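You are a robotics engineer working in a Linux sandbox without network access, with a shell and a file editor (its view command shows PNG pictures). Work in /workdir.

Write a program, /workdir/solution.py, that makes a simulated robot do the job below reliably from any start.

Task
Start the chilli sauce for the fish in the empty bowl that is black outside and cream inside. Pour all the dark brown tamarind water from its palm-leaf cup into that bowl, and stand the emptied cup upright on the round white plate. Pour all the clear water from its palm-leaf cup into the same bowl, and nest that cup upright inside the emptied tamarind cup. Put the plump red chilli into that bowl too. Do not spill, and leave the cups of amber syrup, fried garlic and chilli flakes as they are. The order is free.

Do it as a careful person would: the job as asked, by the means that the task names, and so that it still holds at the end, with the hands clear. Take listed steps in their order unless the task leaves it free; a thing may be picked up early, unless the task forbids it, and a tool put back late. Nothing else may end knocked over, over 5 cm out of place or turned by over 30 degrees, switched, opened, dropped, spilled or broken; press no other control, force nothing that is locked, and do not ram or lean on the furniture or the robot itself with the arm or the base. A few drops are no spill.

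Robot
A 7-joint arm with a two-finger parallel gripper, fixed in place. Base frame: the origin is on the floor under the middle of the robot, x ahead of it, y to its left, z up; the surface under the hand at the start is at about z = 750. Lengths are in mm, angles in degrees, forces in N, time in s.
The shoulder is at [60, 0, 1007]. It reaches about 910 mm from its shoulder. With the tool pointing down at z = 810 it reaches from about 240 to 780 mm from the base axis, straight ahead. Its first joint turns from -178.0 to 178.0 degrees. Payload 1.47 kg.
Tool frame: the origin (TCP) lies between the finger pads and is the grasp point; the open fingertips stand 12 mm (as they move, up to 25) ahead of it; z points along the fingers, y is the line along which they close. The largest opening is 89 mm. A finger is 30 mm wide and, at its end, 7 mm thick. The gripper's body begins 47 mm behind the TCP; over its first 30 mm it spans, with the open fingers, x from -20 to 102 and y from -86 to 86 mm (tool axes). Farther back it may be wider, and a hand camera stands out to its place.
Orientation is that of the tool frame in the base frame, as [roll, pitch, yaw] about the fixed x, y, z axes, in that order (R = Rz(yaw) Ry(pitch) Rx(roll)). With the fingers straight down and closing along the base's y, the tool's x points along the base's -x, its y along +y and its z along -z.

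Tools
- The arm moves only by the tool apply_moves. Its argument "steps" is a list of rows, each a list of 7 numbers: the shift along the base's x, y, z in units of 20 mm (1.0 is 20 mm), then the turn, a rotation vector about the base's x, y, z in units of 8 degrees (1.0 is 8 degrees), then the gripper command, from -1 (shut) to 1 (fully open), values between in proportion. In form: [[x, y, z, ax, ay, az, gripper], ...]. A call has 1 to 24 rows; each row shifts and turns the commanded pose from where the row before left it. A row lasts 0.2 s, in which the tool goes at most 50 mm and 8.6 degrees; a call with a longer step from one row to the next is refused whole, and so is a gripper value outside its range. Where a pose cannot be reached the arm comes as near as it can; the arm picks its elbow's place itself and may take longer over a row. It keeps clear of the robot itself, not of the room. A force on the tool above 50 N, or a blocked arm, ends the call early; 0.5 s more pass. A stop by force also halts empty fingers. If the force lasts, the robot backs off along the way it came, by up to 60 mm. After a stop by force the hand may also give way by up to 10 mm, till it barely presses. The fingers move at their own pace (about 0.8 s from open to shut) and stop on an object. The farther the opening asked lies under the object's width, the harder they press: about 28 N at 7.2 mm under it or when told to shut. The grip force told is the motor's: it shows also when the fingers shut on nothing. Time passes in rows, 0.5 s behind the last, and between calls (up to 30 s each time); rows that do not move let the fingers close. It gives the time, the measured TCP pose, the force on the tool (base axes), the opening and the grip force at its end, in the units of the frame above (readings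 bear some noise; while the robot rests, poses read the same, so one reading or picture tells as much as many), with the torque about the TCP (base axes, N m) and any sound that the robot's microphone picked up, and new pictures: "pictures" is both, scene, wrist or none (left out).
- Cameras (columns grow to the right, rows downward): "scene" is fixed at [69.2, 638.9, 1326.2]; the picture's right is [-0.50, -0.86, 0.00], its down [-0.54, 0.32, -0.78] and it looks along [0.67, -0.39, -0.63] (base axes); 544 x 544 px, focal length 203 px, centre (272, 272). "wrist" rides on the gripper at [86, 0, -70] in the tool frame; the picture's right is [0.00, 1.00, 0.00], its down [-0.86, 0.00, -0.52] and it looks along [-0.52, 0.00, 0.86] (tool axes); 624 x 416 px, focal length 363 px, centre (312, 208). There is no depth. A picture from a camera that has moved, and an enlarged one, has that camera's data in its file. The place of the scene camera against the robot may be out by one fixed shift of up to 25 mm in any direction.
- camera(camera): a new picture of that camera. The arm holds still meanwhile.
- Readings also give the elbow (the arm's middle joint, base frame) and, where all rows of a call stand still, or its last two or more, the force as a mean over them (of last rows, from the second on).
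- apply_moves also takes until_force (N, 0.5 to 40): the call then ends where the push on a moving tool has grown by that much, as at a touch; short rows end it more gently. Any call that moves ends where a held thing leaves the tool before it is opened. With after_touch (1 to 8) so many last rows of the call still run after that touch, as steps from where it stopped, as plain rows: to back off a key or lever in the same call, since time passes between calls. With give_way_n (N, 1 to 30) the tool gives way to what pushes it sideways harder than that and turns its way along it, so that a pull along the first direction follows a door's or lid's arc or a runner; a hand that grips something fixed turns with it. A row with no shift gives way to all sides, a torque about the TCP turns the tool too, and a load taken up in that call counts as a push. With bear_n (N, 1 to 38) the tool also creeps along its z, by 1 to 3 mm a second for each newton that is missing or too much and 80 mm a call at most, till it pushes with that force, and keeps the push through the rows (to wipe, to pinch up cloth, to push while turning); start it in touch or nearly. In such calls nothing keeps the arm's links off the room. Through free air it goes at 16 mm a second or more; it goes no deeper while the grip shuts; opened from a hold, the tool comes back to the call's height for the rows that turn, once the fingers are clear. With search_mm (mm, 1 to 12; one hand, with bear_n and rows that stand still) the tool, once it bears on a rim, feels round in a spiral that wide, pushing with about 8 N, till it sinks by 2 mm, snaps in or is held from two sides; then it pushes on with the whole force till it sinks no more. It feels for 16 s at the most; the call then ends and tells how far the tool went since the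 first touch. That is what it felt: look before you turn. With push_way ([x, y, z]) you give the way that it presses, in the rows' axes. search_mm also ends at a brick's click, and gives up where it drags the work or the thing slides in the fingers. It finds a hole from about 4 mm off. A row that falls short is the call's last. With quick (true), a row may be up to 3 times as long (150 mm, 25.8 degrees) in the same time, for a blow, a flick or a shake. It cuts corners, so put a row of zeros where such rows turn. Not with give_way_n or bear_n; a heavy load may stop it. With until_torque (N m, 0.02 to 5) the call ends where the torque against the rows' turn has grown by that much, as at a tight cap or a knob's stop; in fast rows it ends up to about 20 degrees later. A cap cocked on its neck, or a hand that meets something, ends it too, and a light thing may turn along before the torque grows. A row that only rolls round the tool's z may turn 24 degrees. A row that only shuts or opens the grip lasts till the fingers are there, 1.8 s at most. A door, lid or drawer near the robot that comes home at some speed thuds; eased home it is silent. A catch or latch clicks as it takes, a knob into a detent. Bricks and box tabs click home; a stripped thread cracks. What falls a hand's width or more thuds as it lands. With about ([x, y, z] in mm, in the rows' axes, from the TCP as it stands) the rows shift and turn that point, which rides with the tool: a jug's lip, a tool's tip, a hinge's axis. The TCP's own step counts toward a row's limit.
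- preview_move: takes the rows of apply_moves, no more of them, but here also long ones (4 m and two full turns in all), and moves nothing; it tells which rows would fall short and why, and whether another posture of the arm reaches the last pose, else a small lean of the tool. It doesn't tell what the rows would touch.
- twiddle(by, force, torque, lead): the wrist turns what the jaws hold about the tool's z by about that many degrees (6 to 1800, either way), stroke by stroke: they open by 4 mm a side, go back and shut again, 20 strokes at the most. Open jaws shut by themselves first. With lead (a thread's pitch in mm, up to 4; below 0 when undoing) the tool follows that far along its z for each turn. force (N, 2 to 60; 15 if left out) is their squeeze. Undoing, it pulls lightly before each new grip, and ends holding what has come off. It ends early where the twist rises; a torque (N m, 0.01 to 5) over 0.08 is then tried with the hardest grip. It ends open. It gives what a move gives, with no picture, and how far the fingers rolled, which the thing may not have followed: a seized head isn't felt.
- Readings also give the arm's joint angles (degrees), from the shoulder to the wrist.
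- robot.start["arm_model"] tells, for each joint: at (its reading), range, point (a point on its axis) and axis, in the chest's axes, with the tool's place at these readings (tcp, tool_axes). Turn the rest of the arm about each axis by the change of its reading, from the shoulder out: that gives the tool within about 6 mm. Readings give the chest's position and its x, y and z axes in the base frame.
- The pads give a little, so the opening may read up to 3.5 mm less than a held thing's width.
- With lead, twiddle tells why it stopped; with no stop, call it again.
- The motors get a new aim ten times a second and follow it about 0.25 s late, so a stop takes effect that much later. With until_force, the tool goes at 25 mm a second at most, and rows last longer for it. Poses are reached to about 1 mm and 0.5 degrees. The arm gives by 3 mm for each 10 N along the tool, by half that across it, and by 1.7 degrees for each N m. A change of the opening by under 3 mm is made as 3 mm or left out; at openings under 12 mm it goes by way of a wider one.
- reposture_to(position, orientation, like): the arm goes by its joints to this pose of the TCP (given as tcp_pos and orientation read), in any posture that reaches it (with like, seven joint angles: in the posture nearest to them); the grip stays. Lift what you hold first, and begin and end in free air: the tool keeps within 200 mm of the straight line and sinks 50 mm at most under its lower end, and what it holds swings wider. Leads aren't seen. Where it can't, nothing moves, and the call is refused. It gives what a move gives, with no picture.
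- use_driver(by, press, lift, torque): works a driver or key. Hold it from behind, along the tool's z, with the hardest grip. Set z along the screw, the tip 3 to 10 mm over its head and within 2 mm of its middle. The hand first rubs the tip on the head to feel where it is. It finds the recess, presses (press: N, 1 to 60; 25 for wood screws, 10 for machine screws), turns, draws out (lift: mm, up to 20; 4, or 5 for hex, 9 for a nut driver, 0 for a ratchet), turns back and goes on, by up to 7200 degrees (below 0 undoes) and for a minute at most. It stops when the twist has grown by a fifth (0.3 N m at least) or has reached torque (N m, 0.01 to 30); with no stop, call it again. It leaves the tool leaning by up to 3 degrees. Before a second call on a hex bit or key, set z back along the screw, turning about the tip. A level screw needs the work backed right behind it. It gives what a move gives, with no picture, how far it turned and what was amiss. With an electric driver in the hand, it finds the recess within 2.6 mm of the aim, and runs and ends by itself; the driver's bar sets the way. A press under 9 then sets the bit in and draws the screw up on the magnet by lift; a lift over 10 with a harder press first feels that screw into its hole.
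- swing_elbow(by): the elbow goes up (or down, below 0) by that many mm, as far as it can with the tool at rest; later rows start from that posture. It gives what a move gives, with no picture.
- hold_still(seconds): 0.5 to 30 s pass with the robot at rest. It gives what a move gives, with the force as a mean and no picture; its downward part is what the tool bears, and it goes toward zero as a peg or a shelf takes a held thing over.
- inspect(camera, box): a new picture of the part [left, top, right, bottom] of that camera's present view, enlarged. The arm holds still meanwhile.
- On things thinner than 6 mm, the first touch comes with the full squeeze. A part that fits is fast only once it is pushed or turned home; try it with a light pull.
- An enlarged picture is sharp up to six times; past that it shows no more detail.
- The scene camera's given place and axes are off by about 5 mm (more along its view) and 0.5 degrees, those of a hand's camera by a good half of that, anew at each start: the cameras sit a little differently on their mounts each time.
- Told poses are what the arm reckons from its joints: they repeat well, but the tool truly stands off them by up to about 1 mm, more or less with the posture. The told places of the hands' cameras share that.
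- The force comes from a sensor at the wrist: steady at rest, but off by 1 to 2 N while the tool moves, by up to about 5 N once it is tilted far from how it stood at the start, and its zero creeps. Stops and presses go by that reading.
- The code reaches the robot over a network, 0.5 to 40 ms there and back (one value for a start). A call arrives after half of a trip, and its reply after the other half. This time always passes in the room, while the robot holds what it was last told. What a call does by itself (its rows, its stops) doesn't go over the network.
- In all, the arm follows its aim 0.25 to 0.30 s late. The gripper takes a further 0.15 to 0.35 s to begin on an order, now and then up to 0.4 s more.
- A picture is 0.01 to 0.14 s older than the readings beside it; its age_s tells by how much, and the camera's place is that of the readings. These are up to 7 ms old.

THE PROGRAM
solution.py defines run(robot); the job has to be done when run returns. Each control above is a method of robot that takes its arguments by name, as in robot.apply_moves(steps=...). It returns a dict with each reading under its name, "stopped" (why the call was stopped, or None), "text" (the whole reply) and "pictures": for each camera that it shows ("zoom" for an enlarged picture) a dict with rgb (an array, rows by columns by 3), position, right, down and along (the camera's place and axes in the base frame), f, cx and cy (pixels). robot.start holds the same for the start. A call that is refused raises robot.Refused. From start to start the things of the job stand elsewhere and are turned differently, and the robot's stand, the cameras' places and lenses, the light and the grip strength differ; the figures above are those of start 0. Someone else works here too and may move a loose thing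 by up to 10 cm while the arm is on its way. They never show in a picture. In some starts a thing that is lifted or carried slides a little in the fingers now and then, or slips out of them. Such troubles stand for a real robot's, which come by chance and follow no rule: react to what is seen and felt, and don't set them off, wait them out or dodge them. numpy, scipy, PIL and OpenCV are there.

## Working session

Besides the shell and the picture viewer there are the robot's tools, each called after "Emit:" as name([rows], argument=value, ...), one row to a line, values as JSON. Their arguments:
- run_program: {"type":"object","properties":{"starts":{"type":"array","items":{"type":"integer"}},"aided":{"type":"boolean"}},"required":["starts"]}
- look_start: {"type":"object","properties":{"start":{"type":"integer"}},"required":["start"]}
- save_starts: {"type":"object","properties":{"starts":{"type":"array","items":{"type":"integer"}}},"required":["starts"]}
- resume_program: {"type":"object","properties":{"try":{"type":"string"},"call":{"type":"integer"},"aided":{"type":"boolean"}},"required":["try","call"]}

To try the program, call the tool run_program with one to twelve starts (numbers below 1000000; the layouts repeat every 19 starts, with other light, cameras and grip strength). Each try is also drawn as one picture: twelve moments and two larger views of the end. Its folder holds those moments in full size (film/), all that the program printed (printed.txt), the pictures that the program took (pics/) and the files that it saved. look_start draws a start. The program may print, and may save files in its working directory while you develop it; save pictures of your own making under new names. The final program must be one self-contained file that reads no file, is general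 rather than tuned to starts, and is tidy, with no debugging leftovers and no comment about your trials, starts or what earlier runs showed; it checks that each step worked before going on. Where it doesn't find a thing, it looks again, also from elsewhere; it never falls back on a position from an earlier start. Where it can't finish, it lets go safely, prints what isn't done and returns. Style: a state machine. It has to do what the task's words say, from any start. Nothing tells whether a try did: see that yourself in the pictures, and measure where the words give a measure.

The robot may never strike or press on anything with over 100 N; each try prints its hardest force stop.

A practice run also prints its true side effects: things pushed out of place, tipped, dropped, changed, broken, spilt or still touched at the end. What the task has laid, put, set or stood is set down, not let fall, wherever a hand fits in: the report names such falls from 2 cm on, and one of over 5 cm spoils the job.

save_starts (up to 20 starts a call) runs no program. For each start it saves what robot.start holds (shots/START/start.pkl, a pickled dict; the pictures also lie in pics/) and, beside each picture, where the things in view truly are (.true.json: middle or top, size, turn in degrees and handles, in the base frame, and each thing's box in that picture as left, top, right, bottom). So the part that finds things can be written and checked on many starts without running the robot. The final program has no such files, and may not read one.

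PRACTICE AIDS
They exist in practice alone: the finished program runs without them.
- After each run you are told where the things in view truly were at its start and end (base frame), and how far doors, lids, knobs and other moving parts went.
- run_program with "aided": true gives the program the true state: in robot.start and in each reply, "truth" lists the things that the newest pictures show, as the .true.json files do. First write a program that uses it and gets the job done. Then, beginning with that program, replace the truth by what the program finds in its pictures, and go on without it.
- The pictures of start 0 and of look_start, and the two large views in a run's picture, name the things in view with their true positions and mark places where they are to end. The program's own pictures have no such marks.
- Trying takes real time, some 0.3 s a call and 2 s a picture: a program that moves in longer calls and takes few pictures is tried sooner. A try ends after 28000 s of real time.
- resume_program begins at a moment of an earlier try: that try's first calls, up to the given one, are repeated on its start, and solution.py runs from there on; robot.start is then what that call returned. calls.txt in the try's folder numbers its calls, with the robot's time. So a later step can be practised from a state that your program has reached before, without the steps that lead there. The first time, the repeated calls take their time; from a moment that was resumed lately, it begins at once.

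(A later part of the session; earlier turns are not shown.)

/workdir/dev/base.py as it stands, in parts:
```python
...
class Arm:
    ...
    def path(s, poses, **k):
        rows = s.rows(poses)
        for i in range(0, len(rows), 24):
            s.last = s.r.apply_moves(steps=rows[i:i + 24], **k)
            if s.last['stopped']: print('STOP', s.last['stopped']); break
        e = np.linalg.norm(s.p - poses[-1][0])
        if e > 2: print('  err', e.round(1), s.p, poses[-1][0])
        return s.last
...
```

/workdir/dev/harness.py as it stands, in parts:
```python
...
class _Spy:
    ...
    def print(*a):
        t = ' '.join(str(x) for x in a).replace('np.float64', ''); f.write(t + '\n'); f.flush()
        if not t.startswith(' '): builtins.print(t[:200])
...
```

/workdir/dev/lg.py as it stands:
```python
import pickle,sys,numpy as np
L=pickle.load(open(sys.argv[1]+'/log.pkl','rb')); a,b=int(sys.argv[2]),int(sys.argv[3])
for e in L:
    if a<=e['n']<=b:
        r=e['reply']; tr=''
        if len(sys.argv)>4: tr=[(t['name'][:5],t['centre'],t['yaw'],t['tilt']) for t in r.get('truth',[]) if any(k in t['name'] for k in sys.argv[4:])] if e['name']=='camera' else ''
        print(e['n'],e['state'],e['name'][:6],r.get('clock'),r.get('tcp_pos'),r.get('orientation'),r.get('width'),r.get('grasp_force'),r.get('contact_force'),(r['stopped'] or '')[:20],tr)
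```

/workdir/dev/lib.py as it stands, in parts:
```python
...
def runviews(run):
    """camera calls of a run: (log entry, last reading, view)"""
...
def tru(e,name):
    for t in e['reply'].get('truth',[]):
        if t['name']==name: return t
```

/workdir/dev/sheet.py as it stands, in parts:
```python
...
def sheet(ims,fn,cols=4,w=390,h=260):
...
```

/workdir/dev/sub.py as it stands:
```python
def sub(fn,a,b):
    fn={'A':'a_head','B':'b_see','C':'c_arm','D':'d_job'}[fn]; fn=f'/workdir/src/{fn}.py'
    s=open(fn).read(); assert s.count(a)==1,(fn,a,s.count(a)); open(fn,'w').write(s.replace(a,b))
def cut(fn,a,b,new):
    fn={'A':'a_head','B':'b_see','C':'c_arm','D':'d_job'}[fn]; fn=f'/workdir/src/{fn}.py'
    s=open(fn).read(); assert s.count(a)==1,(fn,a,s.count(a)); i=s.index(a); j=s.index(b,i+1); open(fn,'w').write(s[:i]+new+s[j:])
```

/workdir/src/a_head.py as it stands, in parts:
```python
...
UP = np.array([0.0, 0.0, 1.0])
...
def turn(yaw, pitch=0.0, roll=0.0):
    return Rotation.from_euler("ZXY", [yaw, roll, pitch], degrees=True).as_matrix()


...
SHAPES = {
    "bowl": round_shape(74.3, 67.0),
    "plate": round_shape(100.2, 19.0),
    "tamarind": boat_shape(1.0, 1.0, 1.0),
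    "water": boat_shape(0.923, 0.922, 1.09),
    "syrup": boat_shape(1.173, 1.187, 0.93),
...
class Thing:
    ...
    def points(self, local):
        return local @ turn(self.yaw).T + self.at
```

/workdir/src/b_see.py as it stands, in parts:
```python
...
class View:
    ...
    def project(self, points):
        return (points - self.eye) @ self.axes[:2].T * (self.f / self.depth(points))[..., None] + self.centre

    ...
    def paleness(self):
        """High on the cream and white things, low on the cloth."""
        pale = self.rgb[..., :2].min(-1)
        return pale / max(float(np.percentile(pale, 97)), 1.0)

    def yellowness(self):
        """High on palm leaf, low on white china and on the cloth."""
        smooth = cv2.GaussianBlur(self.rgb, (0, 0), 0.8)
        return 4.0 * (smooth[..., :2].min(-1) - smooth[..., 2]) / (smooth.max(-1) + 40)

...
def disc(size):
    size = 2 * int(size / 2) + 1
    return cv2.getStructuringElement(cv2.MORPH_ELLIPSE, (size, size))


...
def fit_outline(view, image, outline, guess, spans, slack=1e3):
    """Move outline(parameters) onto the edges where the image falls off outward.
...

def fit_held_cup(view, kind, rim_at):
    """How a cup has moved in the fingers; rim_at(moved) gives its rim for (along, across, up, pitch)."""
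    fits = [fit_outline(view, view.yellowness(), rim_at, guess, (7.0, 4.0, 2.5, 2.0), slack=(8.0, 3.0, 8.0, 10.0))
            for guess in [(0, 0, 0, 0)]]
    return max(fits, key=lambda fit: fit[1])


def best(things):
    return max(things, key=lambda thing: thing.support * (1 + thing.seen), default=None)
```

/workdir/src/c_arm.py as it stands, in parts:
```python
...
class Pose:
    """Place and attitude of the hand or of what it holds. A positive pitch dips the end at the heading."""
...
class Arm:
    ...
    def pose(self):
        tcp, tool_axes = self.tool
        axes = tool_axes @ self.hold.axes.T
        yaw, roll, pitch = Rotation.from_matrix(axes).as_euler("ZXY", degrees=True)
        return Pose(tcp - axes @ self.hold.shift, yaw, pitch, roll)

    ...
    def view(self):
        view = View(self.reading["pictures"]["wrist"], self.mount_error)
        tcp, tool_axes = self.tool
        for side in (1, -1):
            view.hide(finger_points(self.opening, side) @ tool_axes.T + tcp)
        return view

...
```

```bash
cd /workdir; cat > dev/dist.py <<'E'
exec(open('/workdir/dev/lib.py').read())
N={'tamarind':'tamarind cup','water':'water cup','chilli':'plump red chilli'}
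for run in sys.argv[1:]:
    out=[]; lastpos={}; ref=None; handled=None
    for e,l,mk in runviews(run):
        for t in e['reply'].get('truth',[]):
            if 'centre' not in t or 'yaw' not in t: continue
            n=t['name']; c=np.array(t['centre'])
            if e['held'] and n==N[e['item']]:
                R=Rotation.from_euler('xyz',l['orientation'],degrees=True).as_matrix()
                d=R.T@(c-l['tcp_pos']); rel=t['tilt']-np.degrees(np.arccos(-R[2,2])); ax=R@e['hold'][1].T; rel=t['tilt']-np.degrees(np.arccos(min(1,ax[2,2])))
                if ref is not None and ref[0]==n and (np.linalg.norm(d-ref[1])>2.6 or abs(rel-ref[2])>3.5): out.append(f"  slide {e['n']} {e['state']} {n[:5]} {(d-ref[1]).round(0)} tilt {rel:.0f} w {l['width']}")
                ref=(n,d,rel); lastpos.pop(n,None); continue
            if n in lastpos and (np.linalg.norm(c-lastpos[n][0])>4.5 or t['tilt']>5>=lastpos[n][3]): out.append(f"  moved {lastpos[n][1]}..{e['n']} {e['state']} {n[:8]} {lastpos[n][0]} -> {c} yaw {lastpos[n][2]}->{t['yaw']} tilt {t['tilt']}")
            lastpos[n]=(c,e['n'],t['yaw'],t['tilt'])
        if not e['held']: ref=None
    print(run); print(*out,sep='\n',end='\n' if out else '')
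E
python3 dev/dist.py runs/011_*; grep -h -E "nested|set " runs/011_*/log.txt | sed -E 's/Thing.*support=([0-9.]{4}).*seen=[0-9.]*\)/\1/' | cut -c1-50 | paste - - - - | head -20
```

```text
runs/011_start10
  moved 38..38 pick spring o [809. 658. 759.] -> [819. 663. 764.] yaw -71.0->68.0 tilt 0
  moved 38..41 pick spring o [819. 663. 764.] -> [809. 658. 759.] yaw 68.0->-71.0 tilt 0
  moved 41..41 pick spring o [809. 658. 759.] -> [819. 663. 764.] yaw -71.0->68.0 tilt 0
  moved 41..46 pick spring o [819. 663. 764.] -> [809. 658. 759.] yaw 68.0->-71.0 tilt 0
  moved 46..46 pick spring o [809. 658. 759.] -> [819. 663. 764.] yaw -71.0->68.0 tilt 0
  moved 46..48 pick spring o [819. 663. 764.] -> [809. 658. 759.] yaw 68.0->-71.0 tilt 0
  moved 48..48 pick spring o [809. 658. 759.] -> [819. 663. 764.] yaw -71.0->68.0 tilt 0
runs/011_start11
  slide 25 lay_chilli plump [-1.  1.  0.] tilt 4 w 20.1
  slide 50 pour tamar [-0. -1.  0.] tilt 7 w 63.2
  slide 58 pour tamar [ 0. -1. -1.] tilt 0 w 62.9
  slide 60 pour tamar [0. 0. 0.] tilt 11 w 62.9
  moved 65..65 stand spring o [816. 749. 759.] -> [835. 754. 759.] yaw -95.0->-82.0 tilt 0
  moved 65..66 stand spring o [835. 754. 759.] -> [816. 749. 759.] yaw -82.0->-95.0 tilt 0
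  moved 66..66 stand spring o [816. 749. 759.] -> [835. 754. 759.] yaw -95.0->-82.0 tilt 0
  moved 66..67 stand spring o [835. 754. 759.] -> [816. 749. 759.] yaw -82.0->-95.0 tilt 0
  moved 67..67 stand spring o [816. 749. 759.] -> [835. 754. 759.] yaw -95.0->-82.0 tilt 0
  moved 67..70 stand spring o [835. 754. 759.] -> [816. 749. 759.] yaw -82.0->-95.0 tilt 0
  moved 70..70 stand spring o [816. 749. 759.] -> [835. 754. 759.] yaw -95.0->-82.0 tilt 0
  moved 70..73 stand spring o [835. 754. 759.] -> [816. 749. 759.] yaw -82.0->-95.0 tilt 0
  moved 73..73 stand spring o [816. 749. 759.] -> [835. 754. 759.] yaw -95.0->-82.0 tilt 0
  moved 73..132 nest spring o [835. 754. 759.] -> [816. 749. 759.] yaw -82.0->-95.0 tilt 0
  moved 132..132 nest spring o [816. 749. 759.] -> [835. 754. 759.] yaw -95.0->-82.0 tilt 0
  moved 132..135 nest spring o [835. 754. 759.] -> [816. 749. 759.] yaw -82.0->-95.0 tilt 0
  moved 135..135 nest spring o [816. 749. 759.] -> [835. 754. 759.] yaw -95.0->-82.0 tilt 0
  moved 135..138 nest spring o [835. 754. 759.] -> [816. 749. 759.] yaw -82.0->-95.0 tilt 0
  moved 138..138 nest spring o [816. 749. 759.] -> [835. 754. 759.] yaw -95.0->-82.0 tilt 0
runs/011_start2
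  moved 120..122 pick water cu [483.  25. 774.] -> [506. -21. 774.] yaw 3.0->3.0 tilt 0
  moved 122..124 pick water cu [506. -21. 774.] -> [516. -41. 774.] yaw 3.0->3.0 tilt 0
runs/011_start3
  slide 93 pour water [ 0. -1. -1.] tilt 5 w 58.4
  slide 101 pour water [-0.  0.  0.] tilt -0 w 58.4
  moved 96..101 pour plump re [409.   8. 772.] -> [418.   4. 771.] yaw 177.0->178.0 tilt 28
  slide 103 pour water [-1. -1. -0.] tilt 5 w 58.4
  slide 128 pick water [ 1.  0. -1.] tilt 4 w 58.8
  slide 131 nest water [ 0. -0. -1.] tilt 9 w 58.4
runs/011_start4
  moved 14..27 pick plump re [543.  34. 759.] -> [526. 114. 759.] yaw -108.0->-116.0 tilt 0
  moved 83..83 stand spring o [769. 663. 764.] -> [801. 676. 764.] yaw 68.0->60.0 tilt 0
  moved 83..84 stand spring o [801. 676. 764.] -> [769. 663. 764.] yaw 60.0->68.0 tilt 0
  moved 84..84 stand spring o [769. 663. 764.] -> [801. 676. 764.] yaw 68.0->60.0 tilt 0
  moved 84..85 stand spring o [801. 676. 764.] -> [769. 663. 764.] yaw 60.0->68.0 tilt 0
  moved 85..85 stand spring o [769. 663. 764.] -> [801. 676. 764.] yaw 68.0->60.0 tilt 0
  moved 85..88 stand spring o [801. 676. 764.] -> [769. 663. 764.] yaw 60.0->68.0 tilt 0
  moved 88..88 stand spring o [769. 663. 764.] -> [801. 676. 764.] yaw 68.0->60.0 tilt 0
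  moved 88..88 stand spring o [801. 676. 764.] -> [796. 715. 764.] yaw 60.0->13.0 tilt 0
  moved 88..91 stand spring o [796. 715. 764.] -> [769. 663. 764.] yaw 13.0->68.0 tilt 0
  moved 91..91 stand spring o [769. 663. 764.] -> [801. 676. 764.] yaw 68.0->60.0 tilt 0
  moved 91..91 stand spring o [801. 676. 764.] -> [796. 715. 764.] yaw 60.0->13.0 tilt 0
  moved 113..118 pour plump re [320.  59. 772.] -> [329.  58. 772.] yaw -170.0->-171.0 tilt 28
  moved 91..150 nest spring o [796. 715. 764.] -> [769. 663. 764.] yaw 13.0->68.0 tilt 0
  moved 150..150 nest spring o [769. 663. 764.] -> [801. 676. 764.] yaw 68.0->60.0 tilt 0
  moved 150..153 nest spring o [801. 676. 764.] -> [769. 663. 764.] yaw 60.0->68.0 tilt 0
  moved 153..153 nest spring o [769. 663. 764.] -> [801. 676. 764.] yaw 68.0->60.0 tilt 0
  moved 153..153 nest spring o [801. 676. 764.] -> [796. 715. 764.] yaw 60.0->13.0 tilt 0
  moved 153..156 nest spring o [796. 715. 764.] -> [769. 663. 764.] yaw 13.0->68.0 tilt 0
  moved 156..156 nest spring o [769. 663. 764.] -> [801. 676. 764.] yaw 68.0->60.0 tilt 0
  moved 156..156 nest spring o [801. 676. 764.] -> [796. 715. 764.] yaw 60.0->13.0 tilt 0
runs/011_start5
  slide 25 lay_chilli plump [-1.  0.  1.] tilt 3 w 19.9
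  slide 62 stand tamar [ 0.  0. -2.] tilt 5 w 63.6
  slide 90 pick water [0. 1. 7.] tilt 5 w 58.8
  slide 100 pour water [-0.  1. -1.] tilt -3 w 58.4
  slide 102 pour water [-0. -0.  1.] tilt 8 w 58.4
runs/011_start6
  moved 97..102 pour plump re [326. 130. 772.] -> [336. 131. 771.] yaw -163.0->-160.0 tilt 27
runs/011_start7
  moved 62..62 stand spring o [759. 709. 759.] -> [769. 713. 764.] yaw -71.0->68.0 tilt 0
  moved 62..62 stand spring o [769. 713. 764.] -> [770. 706. 759.] yaw 68.0->-78.0 tilt 0
  moved 62..62 stand spring o [770. 706. 759.] -> [766. 749. 759.] yaw -78.0->-95.0 tilt 0
  moved 62..65 stand spring o [766. 749. 759.] -> [759. 709. 759.] yaw -95.0->-71.0 tilt 0
  moved 65..65 stand spring o [759. 709. 759.] -> [770. 706. 759.] yaw -71.0->-78.0 tilt 0
  moved 65..65 stand spring o [770. 706. 759.] -> [769. 713. 764.] yaw -78.0->68.0 tilt 0
  moved 65..65 stand spring o [769. 713. 764.] -> [766. 749. 759.] yaw 68.0->-95.0 tilt 0
  moved 65..65 stand spring o [766. 749. 759.] -> [794. 697. 759.] yaw -95.0->-82.0 tilt 0
  moved 65..65 stand spring o [794. 697. 759.] -> [785. 754. 759.] yaw -82.0->-82.0 tilt 0
  moved 65..66 stand spring o [785. 754. 759.] -> [759. 709. 759.] yaw -82.0->-71.0 tilt 0
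  moved 66..66 stand spring o [759. 709. 759.] -> [770. 706. 759.] yaw -71.0->-78.0 tilt 0
  moved 66..66 stand spring o [770. 706. 759.] -> [769. 713. 764.] yaw -78.0->68.0 tilt 0
  moved 66..66 stand spring o [769. 713. 764.] -> [766. 749. 759.] yaw 68.0->-95.0 tilt 0
  moved 66..66 stand spring o [766. 749. 759.] -> [794. 697. 759.] yaw -95.0->-82.0 tilt 0
  moved 66..66 stand spring o [794. 697. 759.] -> [785. 754. 759.] yaw -82.0->-82.0 tilt 0
  moved 66..67 stand spring o [785. 754. 759.] -> [759. 709. 759.] yaw -82.0->-71.0 tilt 0
  moved 67..67 stand spring o [759. 709. 759.] -> [770. 706. 759.] yaw -71.0->-78.0 tilt 0
  moved 67..67 stand spring o [770. 706. 759.] -> [769. 713. 764.] yaw -78.0->68.0 tilt 0
  moved 67..67 stand spring o [769. 713. 764.] -> [766. 749. 759.] yaw 68.0->-95.0 tilt 0
  moved 67..67 stand spring o [766. 749. 759.] -> [794. 697. 759.] yaw -95.0->-82.0 tilt 0
  moved 67..67 stand spring o [794. 697. 759.] -> [785. 754. 759.] yaw -82.0->-82.0 tilt 0
  moved 67..70 stand spring o [785. 754. 759.] -> [759. 709. 759.] yaw -82.0->-71.0 tilt 0
  moved 70..70 stand spring o [759. 709. 759.] -> [770. 706. 759.] yaw -71.0->-78.0 tilt 0
  moved 70..70 stand spring o [770. 706. 759.] -> [769. 713. 764.] yaw -78.0->68.0 tilt 0
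  moved 70..70 stand spring o [769. 713. 764.] -> [766. 749. 759.] yaw 68.0->-95.0 tilt 0
  moved 70..70 stand spring o [766. 749. 759.] -> [794. 697. 759.] yaw -95.0->-82.0 tilt 0
  moved 70..70 stand spring o [794. 697. 759.] -> [785. 754. 759.] yaw -82.0->-82.0 tilt 0
  moved 70..73 stand spring o [785. 754. 759.] -> [759. 709. 759.] yaw -82.0->-71.0 tilt 0
  moved 73..73 stand spring o [759. 709. 759.] -> [770. 706. 759.] yaw -71.0->-78.0 tilt 0
  moved 73..73 stand spring o [770. 706. 759.] -> [769. 713. 764.] yaw -78.0->68.0 tilt 0
  moved 73..73 stand spring o [769. 713. 764.] -> [766. 749. 759.] yaw 68.0->-95.0 tilt 0
  moved 73..73 stand spring o [766. 749. 759.] -> [794. 697. 759.] yaw -95.0->-82.0 tilt 0
  moved 73..73 stand spring o [794. 697. 759.] -> [785. 754. 759.] yaw -82.0->-82.0 tilt 0
  moved 73..77 stand spring o [785. 754. 759.] -> [759. 709. 759.] yaw -82.0->-71.0 tilt 0
  moved 95..100 pour plump re [443. 150. 772.] -> [454. 148. 771.] yaw -165.0->-163.0 tilt 24
  moved 129..129 nest spring o [759. 709. 759.] -> [769. 713. 764.] yaw -71.0->68.0 tilt 0
  moved 129..129 nest spring o [769. 713. 764.] -> [770. 706. 759.] yaw 68.0->-78.0 tilt 0
  moved 129..132 nest spring o [770. 706. 759.] -> [759. 709. 759.] yaw -78.0->-71.0 tilt 0
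  moved 132..132 nest spring o [759. 709. 759.] -> [769. 713. 764.] yaw -71.0->68.0 tilt 0
  moved 132..132 nest spring o [769. 713. 764.] -> [770. 706. 759.] yaw 68.0->-78.0 tilt 0
  moved 132..132 nest spring o [770. 706. 759.] -> [766. 749. 759.] yaw -78.0->-95.0 tilt 0
  moved 132..132 nest spring o [766. 749. 759.] -> [794. 697. 759.] yaw -95.0->-82.0 tilt 0
  moved 132..132 nest spring o [794. 697. 759.] -> [785. 754. 759.] yaw -82.0->-82.0 tilt 0
  moved 132..135 nest spring o [785. 754. 759.] -> [759. 709. 759.] yaw -82.0->-71.0 tilt 0
  moved 135..135 nest spring o [759. 709. 759.] -> [770. 706. 759.] yaw -71.0->-78.0 tilt 0
  moved 135..135 nest spring o [770. 706. 759.] -> [769. 713. 764.] yaw -78.0->68.0 tilt 0
  moved 135..135 nest spring o [769. 713. 764.] -> [766. 749. 759.] yaw 68.0->-95.0 tilt 0
  moved 135..135 nest spring o [766. 749. 759.] -> [794. 697. 759.] yaw -95.0->-82.0 tilt 0
  moved 135..135 nest spring o [794. 697. 759.] -> [785. 754. 759.] yaw -82.0->-82.0 tilt 0
  moved 135..138 nest spring o [785. 754. 759.] -> [759. 709. 759.] yaw -82.0->-71.0 tilt 0
  moved 138..138 nest spring o [759. 709. 759.] -> [770. 706. 759.] yaw -71.0->-78.0 tilt 0
  moved 138..138 nest spring o [770. 706. 759.] -> [769. 713. 764.] yaw -78.0->68.0 tilt 0
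  moved 138..138 nest spring o [769. 713. 764.] -> [766. 749. 759.] yaw 68.0->-95.0 tilt 0
  moved 138..138 nest spring o [766. 749. 759.] -> [794. 697. 759.] yaw -95.0->-82.0 tilt 0
  moved 138..138 nest spring o [794. 697. 759.] -> [785. 754. 759.] yaw -82.0->-82.0 tilt 0
  moved 138..142 nest spring o [785. 754. 759.] -> [759. 709. 759.] yaw -82.0->-71.0 tilt 0
runs/011_start8
  slide 27 lay_chilli plump [-0.  0. -0.] tilt 6 w 20.1
  moved 99..104 pour plump re [264. -82. 772.] -> [269. -90. 771.] yaw 147.0->149.0 tilt 25
runs/011_start9
  moved 96..101 pour plump re [480. -16. 771.] -> [476. -13. 771.] yaw 3.0->5.0 tilt 28
  slide 103 pour water [-0.  0. -0.] tilt 6 w 58.4
  slide 108 park water [-1. -1. -3.] tilt 21 w 54.8
  set True -0.20015289132823 [0.0, 0.1, 1.2]	  set True 5.6708089914536686e-05 [0.5, 0.3, 1.0]	  set True -0.9999839110824951 [0.4, 0.2, 0.9]	  nested 0.94 0.5555555555555556
  set True 1.700908926042871 [0.2, 0.0, 0.5]	  set True 0.09955983172892502 [0.4, -0.1, 0.6]	  set True -0.5995236494582059 [0.9, -0.5, 0.2]	  nested 0.94 0.5555555555555556
  set True -0.4968934120852282 [0.1, 0.0, 0.8]	  set True -0.20000000000004547 [0.2, 0.2, 0.8]	  set True -1.1999302979048707 [0.4, 0.1, 0.8]	  nested 0.89 0.6527777777777778
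  set True -0.2997544027238064 [0.2, 0.2, 0.2]	  set True 0.3983195149039602 [-0.1, 0.4, 0.7]	  set True -1.2977677171077175 [-0.1, 0.2, 0.3]	  nested 0.96 0.4583333333333333
  set True -0.49942597926553844 [-0.4, 0.1, 0.2]	  set True 0.1994880507236303 [-0.4, -0.3, 0.2]	  set True -0.8999010578742173 [0.0, -0.3, 0.9]	  nested 0.86 0.4583333333333333
  set True -0.900548716233061 [0.3, 0.1, 0.6]	  set True 8.800122046418437 [0.0, 0.0, 0.7]	  set True -0.8019939057440979 [0.1, 0.1, 0.8]	  nested 0.95 0.7222222222222222
  set True -0.2969147971548409 [0.2, 0.5, 0.7]	  set True 0.0998588457622418 [0.0, 0.3, 0.9]	  set True -0.6940847597578568 [0.3, 0.0, 0.6]	  nested 0.94 0.5138888888888888
  set True -0.19891349765725863 [0.0, 0.2, 0.4]	  set True -0.10209122896003464 [0.2, 0.0, 0.3]	  set True -0.7003973552477873 [0.0, -0.2, 0.1]	  nested 0.96 0.6111111111111112
  set True -0.3997245279630306 [0.0, -0.4, 0.4]	  set True -0.2999999999999545 [-0.3, -0.1, 0.8]	  set True -0.7978784758056463 [0.0, -0.3, 0.8]	  nested 0.92 0.5416666666666666
  set True 0.602363474419576 [-0.4, -0.2, 0.6]	  set True -0.0007381164809885377 [0.1, 0.4, 0.9]	  set True -0.8999289860213366 [0.0, 0.1, 0.6]	  nested 0.93 0.5277777777777778
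```

```bash
cd /workdir; sed -i "s/if 'centre' not in t or 'yaw' not in t: continue/if 'centre' not in t or 'yaw' not in t or not any(k in t['name'] for k in ('cup','cereal','side plate','plump','bottle')) or (t['name'].startswith('plump') and e['item']!='chilli'): continue/" dev/dist.py
python3 dev/lg.py runs/011_start4 9 17 plump | cut -c1-170;  python3 dev/lg.py runs/011_start2 112 126 'water cup' | cut -c1-170; python3 dev/lg.py runs/011_start9 88 114 | grep -v camera | cut -c1-150
python3 - <<'E'
exec(open('dev/lib.py').read())
sys.path.insert(0,'dev'); from sheet import sheet
ims=[]
for r,ns in (('011_start9',(95,103,108,111)),('011_start11',(48,50,58,60)),('011_start3',(126,128,131,134))):
    for e,l,mk in runviews('runs/'+r):
        if e['n'] in ns: ims.append((r[4:]+' %d'%e['n'],cv2.imread(mk().file)[130:,100:520]))
sheet(ims,'/tmp/a.png',w=380,h=260)
E
```

```text
9 pick apply_ 17.6 [452.0, -170.8, 1165.7] [179.7, -30.8, 0.1] 52.1 0.1 [0.4, 0.2, -0.7]  
10 pick apply_ 20.3 [511.6, 36.8, 912.9] [-179.9, -21.6, 4.4] 52.1 0.1 [0.3, 0.2, -0.4]  
11 pick camera None None None None None None  [('plump', [543.0, 34.0, 759.0], -108.0, 0)]
12 pick apply_ 23.3 [550.9, 39.1, 852.4] [-179.9, -0.1, 66.7] 52.1 0.2 [0.1, 0.1, 0.1]  
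13 pick apply_ 24.7 [551.0, 41.2, 829.3] [179.9, 0.3, 66.7] 52.1 0.1 [0.4, 0.2, 0.1]  
14 pick camera None None None None None None  [('plump', [543.0, 34.0, 759.0], -108.0, 0)]
15 pick apply_ 26.1 [552.3, 43.4, 822.0] [-179.9, 0.0, 73.8] 52.1 0.0 [0.3, 0.3, 0.0]  
16 pick apply_ 29.4 [552.9, 42.7, 778.0] [-179.9, 0.0, 73.7] 52.1 0.0 [0.1, 0.0, 0.0]  
17 pick apply_ 30.8 [552.8, 42.7, 778.0] [179.8, -0.3, 73.7] 26.0 0.1 [0.0, 0.1, 0.1]  
112 park camera None None None None None None  [('water', [484.0, 25.0, 774.0], 3.0, 0)]
113 park apply_ 186.8 [479.2, 24.9, 787.2] [-179.8, 0.4, 3.2] 62.7 0.1 [0.3, 0.3, 0.2]  
114 park apply_ 188.2 [479.2, 24.9, 787.2] [-179.8, 0.4, 3.2] 78.7 0.0 [0.4, 0.3, 0.3]  
115 park camera None None None None None None  [('water', [483.0, 25.0, 774.0], 3.0, 0)]
116 park apply_ 189.9 [479.0, 24.5, 847.6] [-179.8, 0.3, 3.2] 78.7 0.1 [0.3, 0.3, 0.0]  
117 park apply_ 191.1 [479.0, 24.5, 847.5] [-179.8, 0.3, 3.2] 89.0 0.1 [0.3, 0.3, 0.0]  
118 pick apply_ 191.8 [479.0, 24.5, 847.5] [-179.8, 0.3, 3.2] 89.0 0.0 [0.2, 0.5, 0.1]  
119 pick apply_ 193.4 [462.5, 23.7, 917.5] [-179.8, -11.7, 3.5] 89.0 0.1 [0.3, 0.3, 0.3]  
120 pick camera None None None None None None  [('water', [483.0, 25.0, 774.0], 3.0, 0)]
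121 pick apply_ 195.1 [480.2, 25.8, 848.1] [-180.0, -0.2, 2.4] 89.0 0.1 [0.4, -0.1, 1.0]  
122 pick camera None None None None None None  [('water', [506.0, -21.0, 774.0], 3.0, 0)]
123 pick apply_ 196.5 [499.7, -12.6, 847.8] [-180.0, -0.2, 3.0] 89.0 0.1 [0.3, 0.5, 0.2]  
124 pick camera None None None None None None  [('water', [516.0, -41.0, 774.0], 3.0, 0)]
125 pick apply_ 198.0 [513.6, -40.6, 848.5] [180.0, 0.5, 3.0] 89.0 0.1 [0.3, 0.3, 0.1]  
126 pick camera None None None None None None  [('water', [516.0, -41.0, 774.0], 3.0, 0)]
88 pick apply_ 140.1 [630.1, 111.6, 786.8] [180.0, 0.4, 75.8] 58.9 22.0 [0.0, 0.5, 0.4]  
90 pick apply_ 142.6 [630.1, 111.6, 879.1] [180.0, 0.4, 75.8] 58.9 21.5 [-0.1, 0.2, -0.5]  
92 pour apply_ 146.0 [464.3, -28.1, 951.5] [179.8, 0.3, 63.1] 58.9 21.5 [-0.3, 0.3, -0.5]  
94 pour apply_ 148.2 [472.9, -15.5, 881.0] [-179.9, 0.4, 88.9] 58.9 21.8 [0.1, 0.2, -0.3]  
97 pour apply_ 150.2 [474.5, 34.8, 870.5] [-179.9, 0.4, 88.9] 58.9 21.8 [-0.1, 0.1, -0.5]  
98 pour apply_ 155.2 [475.0, 23.2, 863.9] [179.6, -39.4, 88.7] 58.4 16.7 [-0.1, 0.1, -0.3]  
99 pour apply_ 160.2 [473.4, -3.8, 874.2] [177.5, -79.8, 90.9] 58.4 16.8 [-0.3, -0.2, 0.1]  
100 pour hold_s 162.2 [473.4, -3.7, 874.3] [177.5, -79.8, 90.9] 58.4 17.0 [0.0, -0.1, -0.1]  
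102 pour apply_ 166.8 [474.3, 34.6, 870.7] [179.9, 0.5, 88.6] 58.4 16.4 [-0.3, 0.0, -0.3]  
104 park apply_ 169.8 [581.8, 143.3, 969.9] [-179.8, 0.3, 99.8] 58.4 16.4 [0.0, 0.1, -0.3]  
106 park apply_ 173.3 [579.6, 150.2, 867.1] [-179.9, 0.4, 16.6] 58.0 15.5 [0.1, 0.1, 0.1]  
107 park apply_ 174.9 [579.3, 149.5, 826.5] [-179.9, 0.4, 16.6] 54.8 15.3 [0.1, 0.1, 0.2]  
109 park apply_ 176.5 [579.9, 149.2, 806.8] [179.6, 0.5, 16.6] 54.8 15.0 [-0.2, 0.2, -0.1]  
110 park apply_ 178.7 [579.8, 150.3, 786.8] [-179.9, 0.5, 16.6] 54.8 14.8 [0.1, 0.4, 0.9] stopped in row 8: th 
112 park apply_ 180.1 [579.7, 150.3, 786.7] [-179.9, 0.5, 16.6] 58.0 0.3 [0.0, 0.5, 0.1]  
113 park apply_ 181.2 [579.7, 150.3, 786.7] [-179.9, 0.5, 16.6] 74.8 0.2 [0.0, 0.3, 0.0]  
```

View /tmp/a.png

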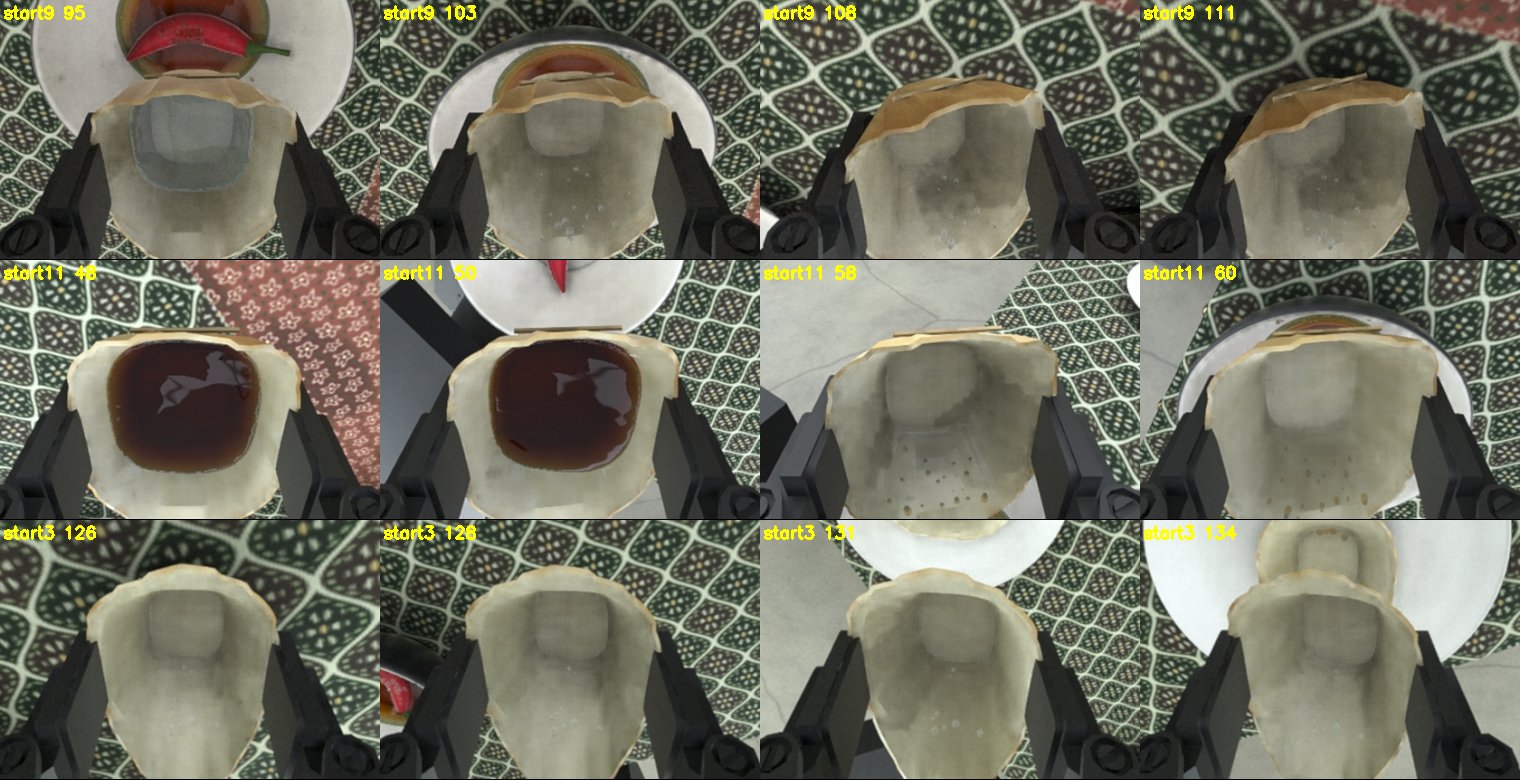

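```bash
cd /workdir; cat > dev/ev6.py <<'E'
exec(open('/workdir/dev/lib.py').read())
def fit(view,rim,pose,grip,guesses,spans=(6.0,4.0,2.5,2.0)):
    def outline(p): return pose.points((rim-grip)@turn(p[4],p[3],p[2]).T+grip+(p[0],0,p[1]))
    im=view.yellowness()
    fits=[fit_outline(view,im,outline,g,spans,slack=np.array([1.0,8,20,1.0,0.5])) for g in guesses]
    return max(fits,key=lambda f:f[1])
rows=[]
for run in sys.argv[1:]:
    ref=None
    for e,l,mk in runviews(run):
        if not e['held'] or e['item']=='chilli': ref=None; continue
        t=tru(e,e['item']+' cup'); v=mk(); tcp,R=v.tool; ax=R@e['hold'][1].T
        y,r,p=Rotation.from_matrix(ax).as_euler('ZXY',degrees=True); pose=Pose(tcp-ax@e['hold'][0],y,p,r)
        rim=SHAPES[e['item']].rim@turn(e['flip']).T
        P,s,seen=fit(v,rim,pose,np.array([0,0,30.]),[(0,z,r,0,0) for r in (0,12,-12,24,-24) for z in (0,-7)])
        d=R.T@(np.array(t['centre'])-tcp)
        if ref is None: ref=(P,d,l['width'])
        wr=np.degrees(np.arccos(min(1,l['width']/ref[2])))
        rows.append((run[9:],e['n'],e['state'],e['item'][0],int(e['flip']),round(p),t['tilt'],round(wr),-(d-ref[1])[2].round(),P.round(1),(P-ref[0]).round(1),round(s,2)))
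pickle.dump(rows,open('/tmp/rows.pkl','wb'))
for r in rows:
    if r[5]<10 and (r[6]>3 or abs(r[8])>2 or abs(r[10][2])>4 or abs(r[10][1])>3): print(*r)
ok=[r for r in rows if r[5]<10 and r[6]<=1]
for fl in (0,180):
    a=np.array([r[9] for r in ok if r[4]==fl]); print(fl,len(a),a.mean(0),a.std(0),np.percentile([r[11] for r in ok if r[4]==fl],[0,10,50]))
E
time python3 dev/ev6.py runs/011_start{3,5,9,11,2,4}
```

```text
start3 93 pour w 180 0 5 7 1.0 [ 0.   1.  -4.3  0.1 -0. ] [ 0.5  0.8 -1.2  0.5 -0. ] 0.97
start3 95 pour w 180 0 5 7 1.0 [ 0.1  1.3 -3.6 -0.1 -0. ] [ 0.5  1.2 -0.5  0.3 -0. ] 0.78
start3 96 pour w 180 0 5 7 1.0 [ 0.1  1.3 -3.5 -0.1 -0. ] [ 0.5  1.1 -0.4  0.3 -0. ] 0.78
start3 103 pour w 180 0 5 7 1.0 [ 10.  -32.4  -0.5   0.1   0. ] [ 10.5 -32.6   2.5   0.5  -0. ] 0.55
start3 105 park w 180 0 5 7 1.0 [ 0.3  0.9 -3.1  0.1 -0. ] [ 0.7  0.7 -0.   0.6 -0. ] 0.94
start3 108 park w 180 0 5 7 1.0 [-0.2  1.1 -4.2 -0.2  0. ] [ 0.3  1.  -1.2  0.2 -0. ] 0.99
start3 111 park w 180 0 8 9 2.0 [ 0.2 -0.7 -7.5  0.   0. ] [ 0.6 -0.8 -4.4  0.4 -0. ] 0.92
start3 128 pick w 180 0 4 7 1.0 [-0.6  1.3  4.7 -0.1  0.1] [0.3 0.2 5.9 0.2 0. ] 0.9
start3 131 nest w 180 0 9 9 2.0 [-0.2  1.5  5.9  2.3  0. ] [ 0.7  0.5  7.1  2.6 -0.1] 0.87
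start3 134 nest w 180 0 11 12 3.0 [-0.3  3.5 13.5  0.1  0.1] [ 0.6  2.5 14.7  0.4  0. ] 0.67
start3 137 nest w 180 0 12 12 4.0 [-6.7 -0.6 -9.4 -0.1 -0. ] [-5.8 -1.6 -8.2  0.2 -0.1] 0.75
start5 48 pick t 0 0 0 0 -0.0 [-0.1  0.7 -1.8 -2.7 -0. ] [-0.2  3.4  0.3 -2.6 -0. ] 0.98
start5 60 pour t 0 0 0 0 -0.0 [  0.   14.7  -9.8 -20.6  -0. ] [ -0.1  17.4  -7.8 -20.4  -0. ] 0.88
start5 62 stand t 0 0 5 6 1.0 [-0.2 -0.1  1.9 -0.5 -0. ] [-0.3  2.6  3.9 -0.4 -0. ] 0.85
start5 65 stand t 0 0 5 6 2.0 [-0.1 -0.   1.9 -0.5 -0. ] [-0.2  2.6  3.9 -0.4 -0. ] 0.9
start5 66 stand t 0 0 5 6 2.0 [-0.  -0.1  1.7 -0.5 -0. ] [-0.2  2.5  3.7 -0.4 -0. ] 0.91
start5 67 stand t 0 0 5 6 2.0 [-0.1 -0.   1.8 -0.6 -0. ] [-0.2  2.6  3.8 -0.5 -0. ] 0.9
start5 70 stand t 0 0 5 6 2.0 [ 0.2 -0.2  1.6 -0.1 -0. ] [ 0.1  2.4  3.6  0.1 -0. ] 0.9
start5 90 pick w 0 0 5 0 -7.0 [-0.2 -6.8  4.9 -4.6  0. ] [ -0.3 -24.3   2.7  18.9   0. ] 0.97
start5 92 pour w 0 0 5 0 -7.0 [-0.2 -6.9  4.2 -4.3 -0. ] [ -0.3 -24.4   2.   19.2  -0. ] 0.93
start5 94 pour w 0 0 5 0 -7.0 [  2.3 -10.6   0.8  -5.6  -0. ] [  2.3 -28.1  -1.4  17.8  -0. ] 0.77
start5 95 pour w 0 0 5 0 -7.0 [  2.6 -10.9   0.9  -5.8   0. ] [  2.5 -28.4  -1.3  17.6   0. ] 0.76
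start5 102 pour w 0 0 8 7 -7.0 [  7.2 -18.7  -4.5 -13.3   0. ] [  7.1 -36.2  -6.8  10.2   0. ] 0.7
start5 104 park w 0 0 8 7 -7.0 [ 1.4 -9.4  4.9 -4.2 -0. ] [  1.3 -26.9   2.6  19.3  -0. ] 0.87
start5 107 park w 0 0 8 7 -7.0 [-0.2 -7.2  7.2 -4.8  0.1] [ -0.3 -24.7   5.   18.7   0.1] 0.97
start5 110 park w 0 0 8 7 -7.0 [-0.  -7.1  7.3 -4.8  0.1] [ -0.1 -24.6   5.1  18.7   0.1] 0.93
start9 50 pour t 180 0 3 0 1.0 [-0.1  1.1  6.   0.1 -0. ] [-0.7  3.3  2.  -0.1 -0. ] 0.98
start9 52 pour t 180 0 3 0 -1.0 [ 0.2  1.9  4.3 -0.  -0. ] [-0.4  4.   0.3 -0.2 -0. ] 0.97
start9 53 pour t 180 0 3 0 -1.0 [ 0.2  1.9  4.6 -0.  -0. ] [-0.4  4.   0.6 -0.2 -0. ] 0.98
start9 60 pour t 180 0 3 0 0.0 [ 0.2  2.   2.8 -0.  -0. ] [-0.5  4.1 -1.1 -0.2 -0. ] 0.97
start9 62 stand t 180 0 3 0 0.0 [ 0.   1.4  5.2  0.  -0. ] [-0.6  3.5  1.3 -0.2 -0. ] 0.98
start9 66 stand t 180 0 3 0 -0.0 [ 0.1  1.5 -2.8 -0.  -0. ] [-0.5  3.6 -6.8 -0.2 -0. ] 0.97
start9 67 stand t 180 0 3 0 -0.0 [ 0.2  1.5 -2.5 -0.  -0. ] [-0.5  3.6 -6.5 -0.2 -0. ] 0.98
start9 68 stand t 180 0 3 0 -0.0 [ 0.2  1.6 -2.  -0.  -0. ] [-0.5  3.7 -5.9 -0.2 -0. ] 0.97
start9 71 stand t 180 0 3 0 -0.0 [ 0.2  0.8 -2.4 -0.  -0. ] [-0.5  2.9 -6.4 -0.2 -0. ] 0.98
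start9 95 pour w 0 0 0 0 -0.0 [ 0.  -0.6  1.2 -3.6  0. ] [-7.6  7.3 -0.2  7.3  0. ] 0.65
start9 96 pour w 0 0 0 0 -0.0 [ 0.  -0.7  1.3 -3.3  0. ] [-7.6  7.3 -0.1  7.6  0. ] 0.66
start9 103 pour w 0 0 6 7 1.0 [-0.1 -0.1 -1.4 -4.5 -0. ] [-7.7  7.8 -2.8  6.3  0. ] 0.85
start9 105 park w 0 0 7 7 1.0 [  0.1  19.1  -4.9 -24.6   0. ] [ -7.6  27.   -6.3 -13.7   0. ] 0.97
start9 108 park w 0 0 21 22 4.0 [-0.1 -3.  -1.2 -1.8  0. ] [-7.7  4.9 -2.6  9.1  0. ] 0.82
start9 111 park w 0 0 21 22 5.0 [-0.1 -2.6 -1.7 -2.   0. ] [-7.7  5.3 -3.1  8.9  0. ] 0.83
start11 50 pour t 0 0 7 8 -0.0 [-0.5 -0.9 -5.3 -0.2 -0. ] [-0.5 -1.  -6.4  1.6 -0. ] 0.9
start11 52 pour t 0 0 8 8 -0.0 [-0.2  0.2 -5.7 -0.1 -0. ] [-0.1  0.1 -6.7  1.6 -0. ] 0.93
start11 53 pour t 0 0 8 8 -0.0 [-0.2  0.4 -5.3 -0.2 -0. ] [-0.2  0.3 -6.3  1.6 -0. ] 0.93
start11 60 pour t 0 0 11 10 1.0 [-0.2 -3.6 -0.1 -0.1 -0. ] [-0.1 -3.7 -1.1  1.6 -0. ] 0.8
start11 62 stand t 0 0 11 10 1.0 [-3.1  5.8 -6.5 -0.2  0. ] [-3.   5.7 -7.5  1.5 -0. ] 0.97
start11 65 stand t 0 0 11 10 0.0 [-0.   1.  -7.1  0.1 -0. ] [ 0.   0.9 -8.1  1.8 -0. ] 0.93
start11 66 stand t 0 0 11 10 0.0 [-0.   1.1 -7.4  0.1 -0. ] [ 0.1  1.  -8.4  1.8 -0. ] 0.94
start11 67 stand t 0 0 11 10 0.0 [-0.   1.1 -7.4  0.1 -0. ] [ 0.1  1.  -8.5  1.8 -0. ] 0.94
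start11 70 stand t 0 0 11 10 1.0 [ 0.   0.5 -7.8  0.2 -0. ] [ 0.1  0.4 -8.8  1.9 -0.1] 0.94
start11 95 pour w 180 0 0 0 -0.0 [  0.1   4.3  24.5 -15.2  -0. ] [  0.3   5.2  27.  -15.1  -0. ] 0.9
start11 102 pour w 180 0 1 0 -0.0 [  6.  -11.  -10.1 -11.2   0. ] [  6.2 -10.1  -7.6 -11.1   0. ] 0.9
start11 132 nest w 180 0 0 0 0.0 [ 1.  -2.6  1.9  0.2  0. ] [ 1.7 -3.2  4.6  0.3 -0.1] 0.62
start11 135 nest w 180 0 0 0 0.0 [-6.2  1.3  3.7 -3.6  0.1] [-5.5  0.7  6.5 -3.5  0. ] 0.88
start2 104 pour w 180 0 0 0 1.0 [ 0.1 -1.7  4.1 -2.2 -0.1] [ 0.5 -1.7  6.3 -2.2 -0.1] 0.93
start4 78 pour t 0 0 0 0 0.0 [  0.   18.    8.6 -25.6   0. ] [  0.2  19.3   8.9 -24.9   0. ] 0.91
start4 120 pour w 180 0 0 0 -0.0 [  6.  -10.8  -6.3 -14.6   0. ] [  6.   -9.5  -4.3 -14.7   0.1] 0.88
start4 122 park w 180 0 0 0 1.0 [-0.4  2.1 -4.2 -0.2 -0. ] [-0.3  3.4 -2.2 -0.3  0. ] 0.97
start4 153 nest w 180 0 0 0 0.0 [-5.7 -1.3  1.2 -2.6  0. ] [-4.6 -2.1  4.2 -2.5  0. ] 0.96
0 57 [ 0.08  0.05  0.11 -2.97 -0.01] [2.24 4.42 2.07 5.41 0.03] [0.65 0.84 0.94]
180 47 [-0.24 -0.51 -1.76 -1.17  0.  ] [1.95 2.53 4.65 3.4  0.41] [0.62 0.79 0.93]
real	0m26.466s
user	0m26.463s
sys	0m0.112s
```

```bash
cd /workdir; python3 - <<'E'
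exec(open('dev/sub.py').read())
cut('B','def fit_held_cup','def best','''def better_outline(view, first, second):
    """Which of two guesses at a held cup's points covers more palm leaf: 0 or 1."""
    masks = []
    for points in (first, second):
        mask = np.zeros(view.hidden.shape, np.uint8)
        masks.append(cv2.fillConvexPoly(mask, cv2.convexHull(view.project(points).round().astype(np.int32)), 1) > 0)
    leaf = cv2.morphologyEx(view.yellowness() * view.paleness(), cv2.MORPH_OPEN, disc(7))
    shares = [leaf[own & ~other].mean() for own, other in (masks, masks[::-1])]
    return int(np.argmax(shares)), shares


''')
exec(open('dev/lib.py').read())
for run in ('3','5','9','11'):
    ref=None
    for e,l,mk in runviews('runs/011_start'+run):
        if not e['held'] or e['item']=='chilli': ref=None; continue
        if ref is None: ref=l['width']
        wr=np.degrees(np.arccos(min(1,l['width']/ref)))
        if wr<6.9: continue
        v=mk(); tcp,R=v.tool; ax=R@e['hold'][1].T
        y,r,p=Rotation.from_matrix(ax).as_euler('ZXY',degrees=True); pose=Pose(tcp-ax@e['hold'][0],y,p,r)
        if p>10: continue
        rim=SHAPES[e['item']].rim@turn(e['flip']).T; pts=np.vstack([rim,rim*(.45,.55,0)]); g=UP*30
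        k,s=better_outline(v,*[pose.points((pts-g)@turn(0,0,a).T+g) for a in (max(wr,12),-max(wr,12))])
        print(run,e['n'],e['state'],e['item'][0],round(wr),'+-'[k],np.round(s,2),end=' | ')
    print()
E
```

```text
3 111 park w 9 - [0.13 0.3 ] | 3 131 nest w 9 + [0.23 0.04] | 3 134 nest w 12 + [0.29 0.16] | 3 137 nest w 12 + [0.26 0.09] | 

9 103 pour w 7 - [0.22 0.23] | 9 105 park w 7 - [0.17 0.22] | 9 108 park w 22 - [0.13 0.3 ] | 9 111 park w 22 - [0.13 0.31] | 
11 50 pour t 8 - [0.12 0.19] | 11 52 pour t 8 - [0.13 0.18] | 11 53 pour t 8 - [0.13 0.18] | 11 60 pour t 10 - [0.09 0.22] | 11 62 stand t 10 - [0.11 0.15] | 11 65 stand t 10 - [0.01 0.13] | 11 66 stand t 10 - [0.01 0.13] | 11 67 stand t 10 - [0.01 0.13] | 11 70 stand t 10 - [0.02 0.15] | 
```

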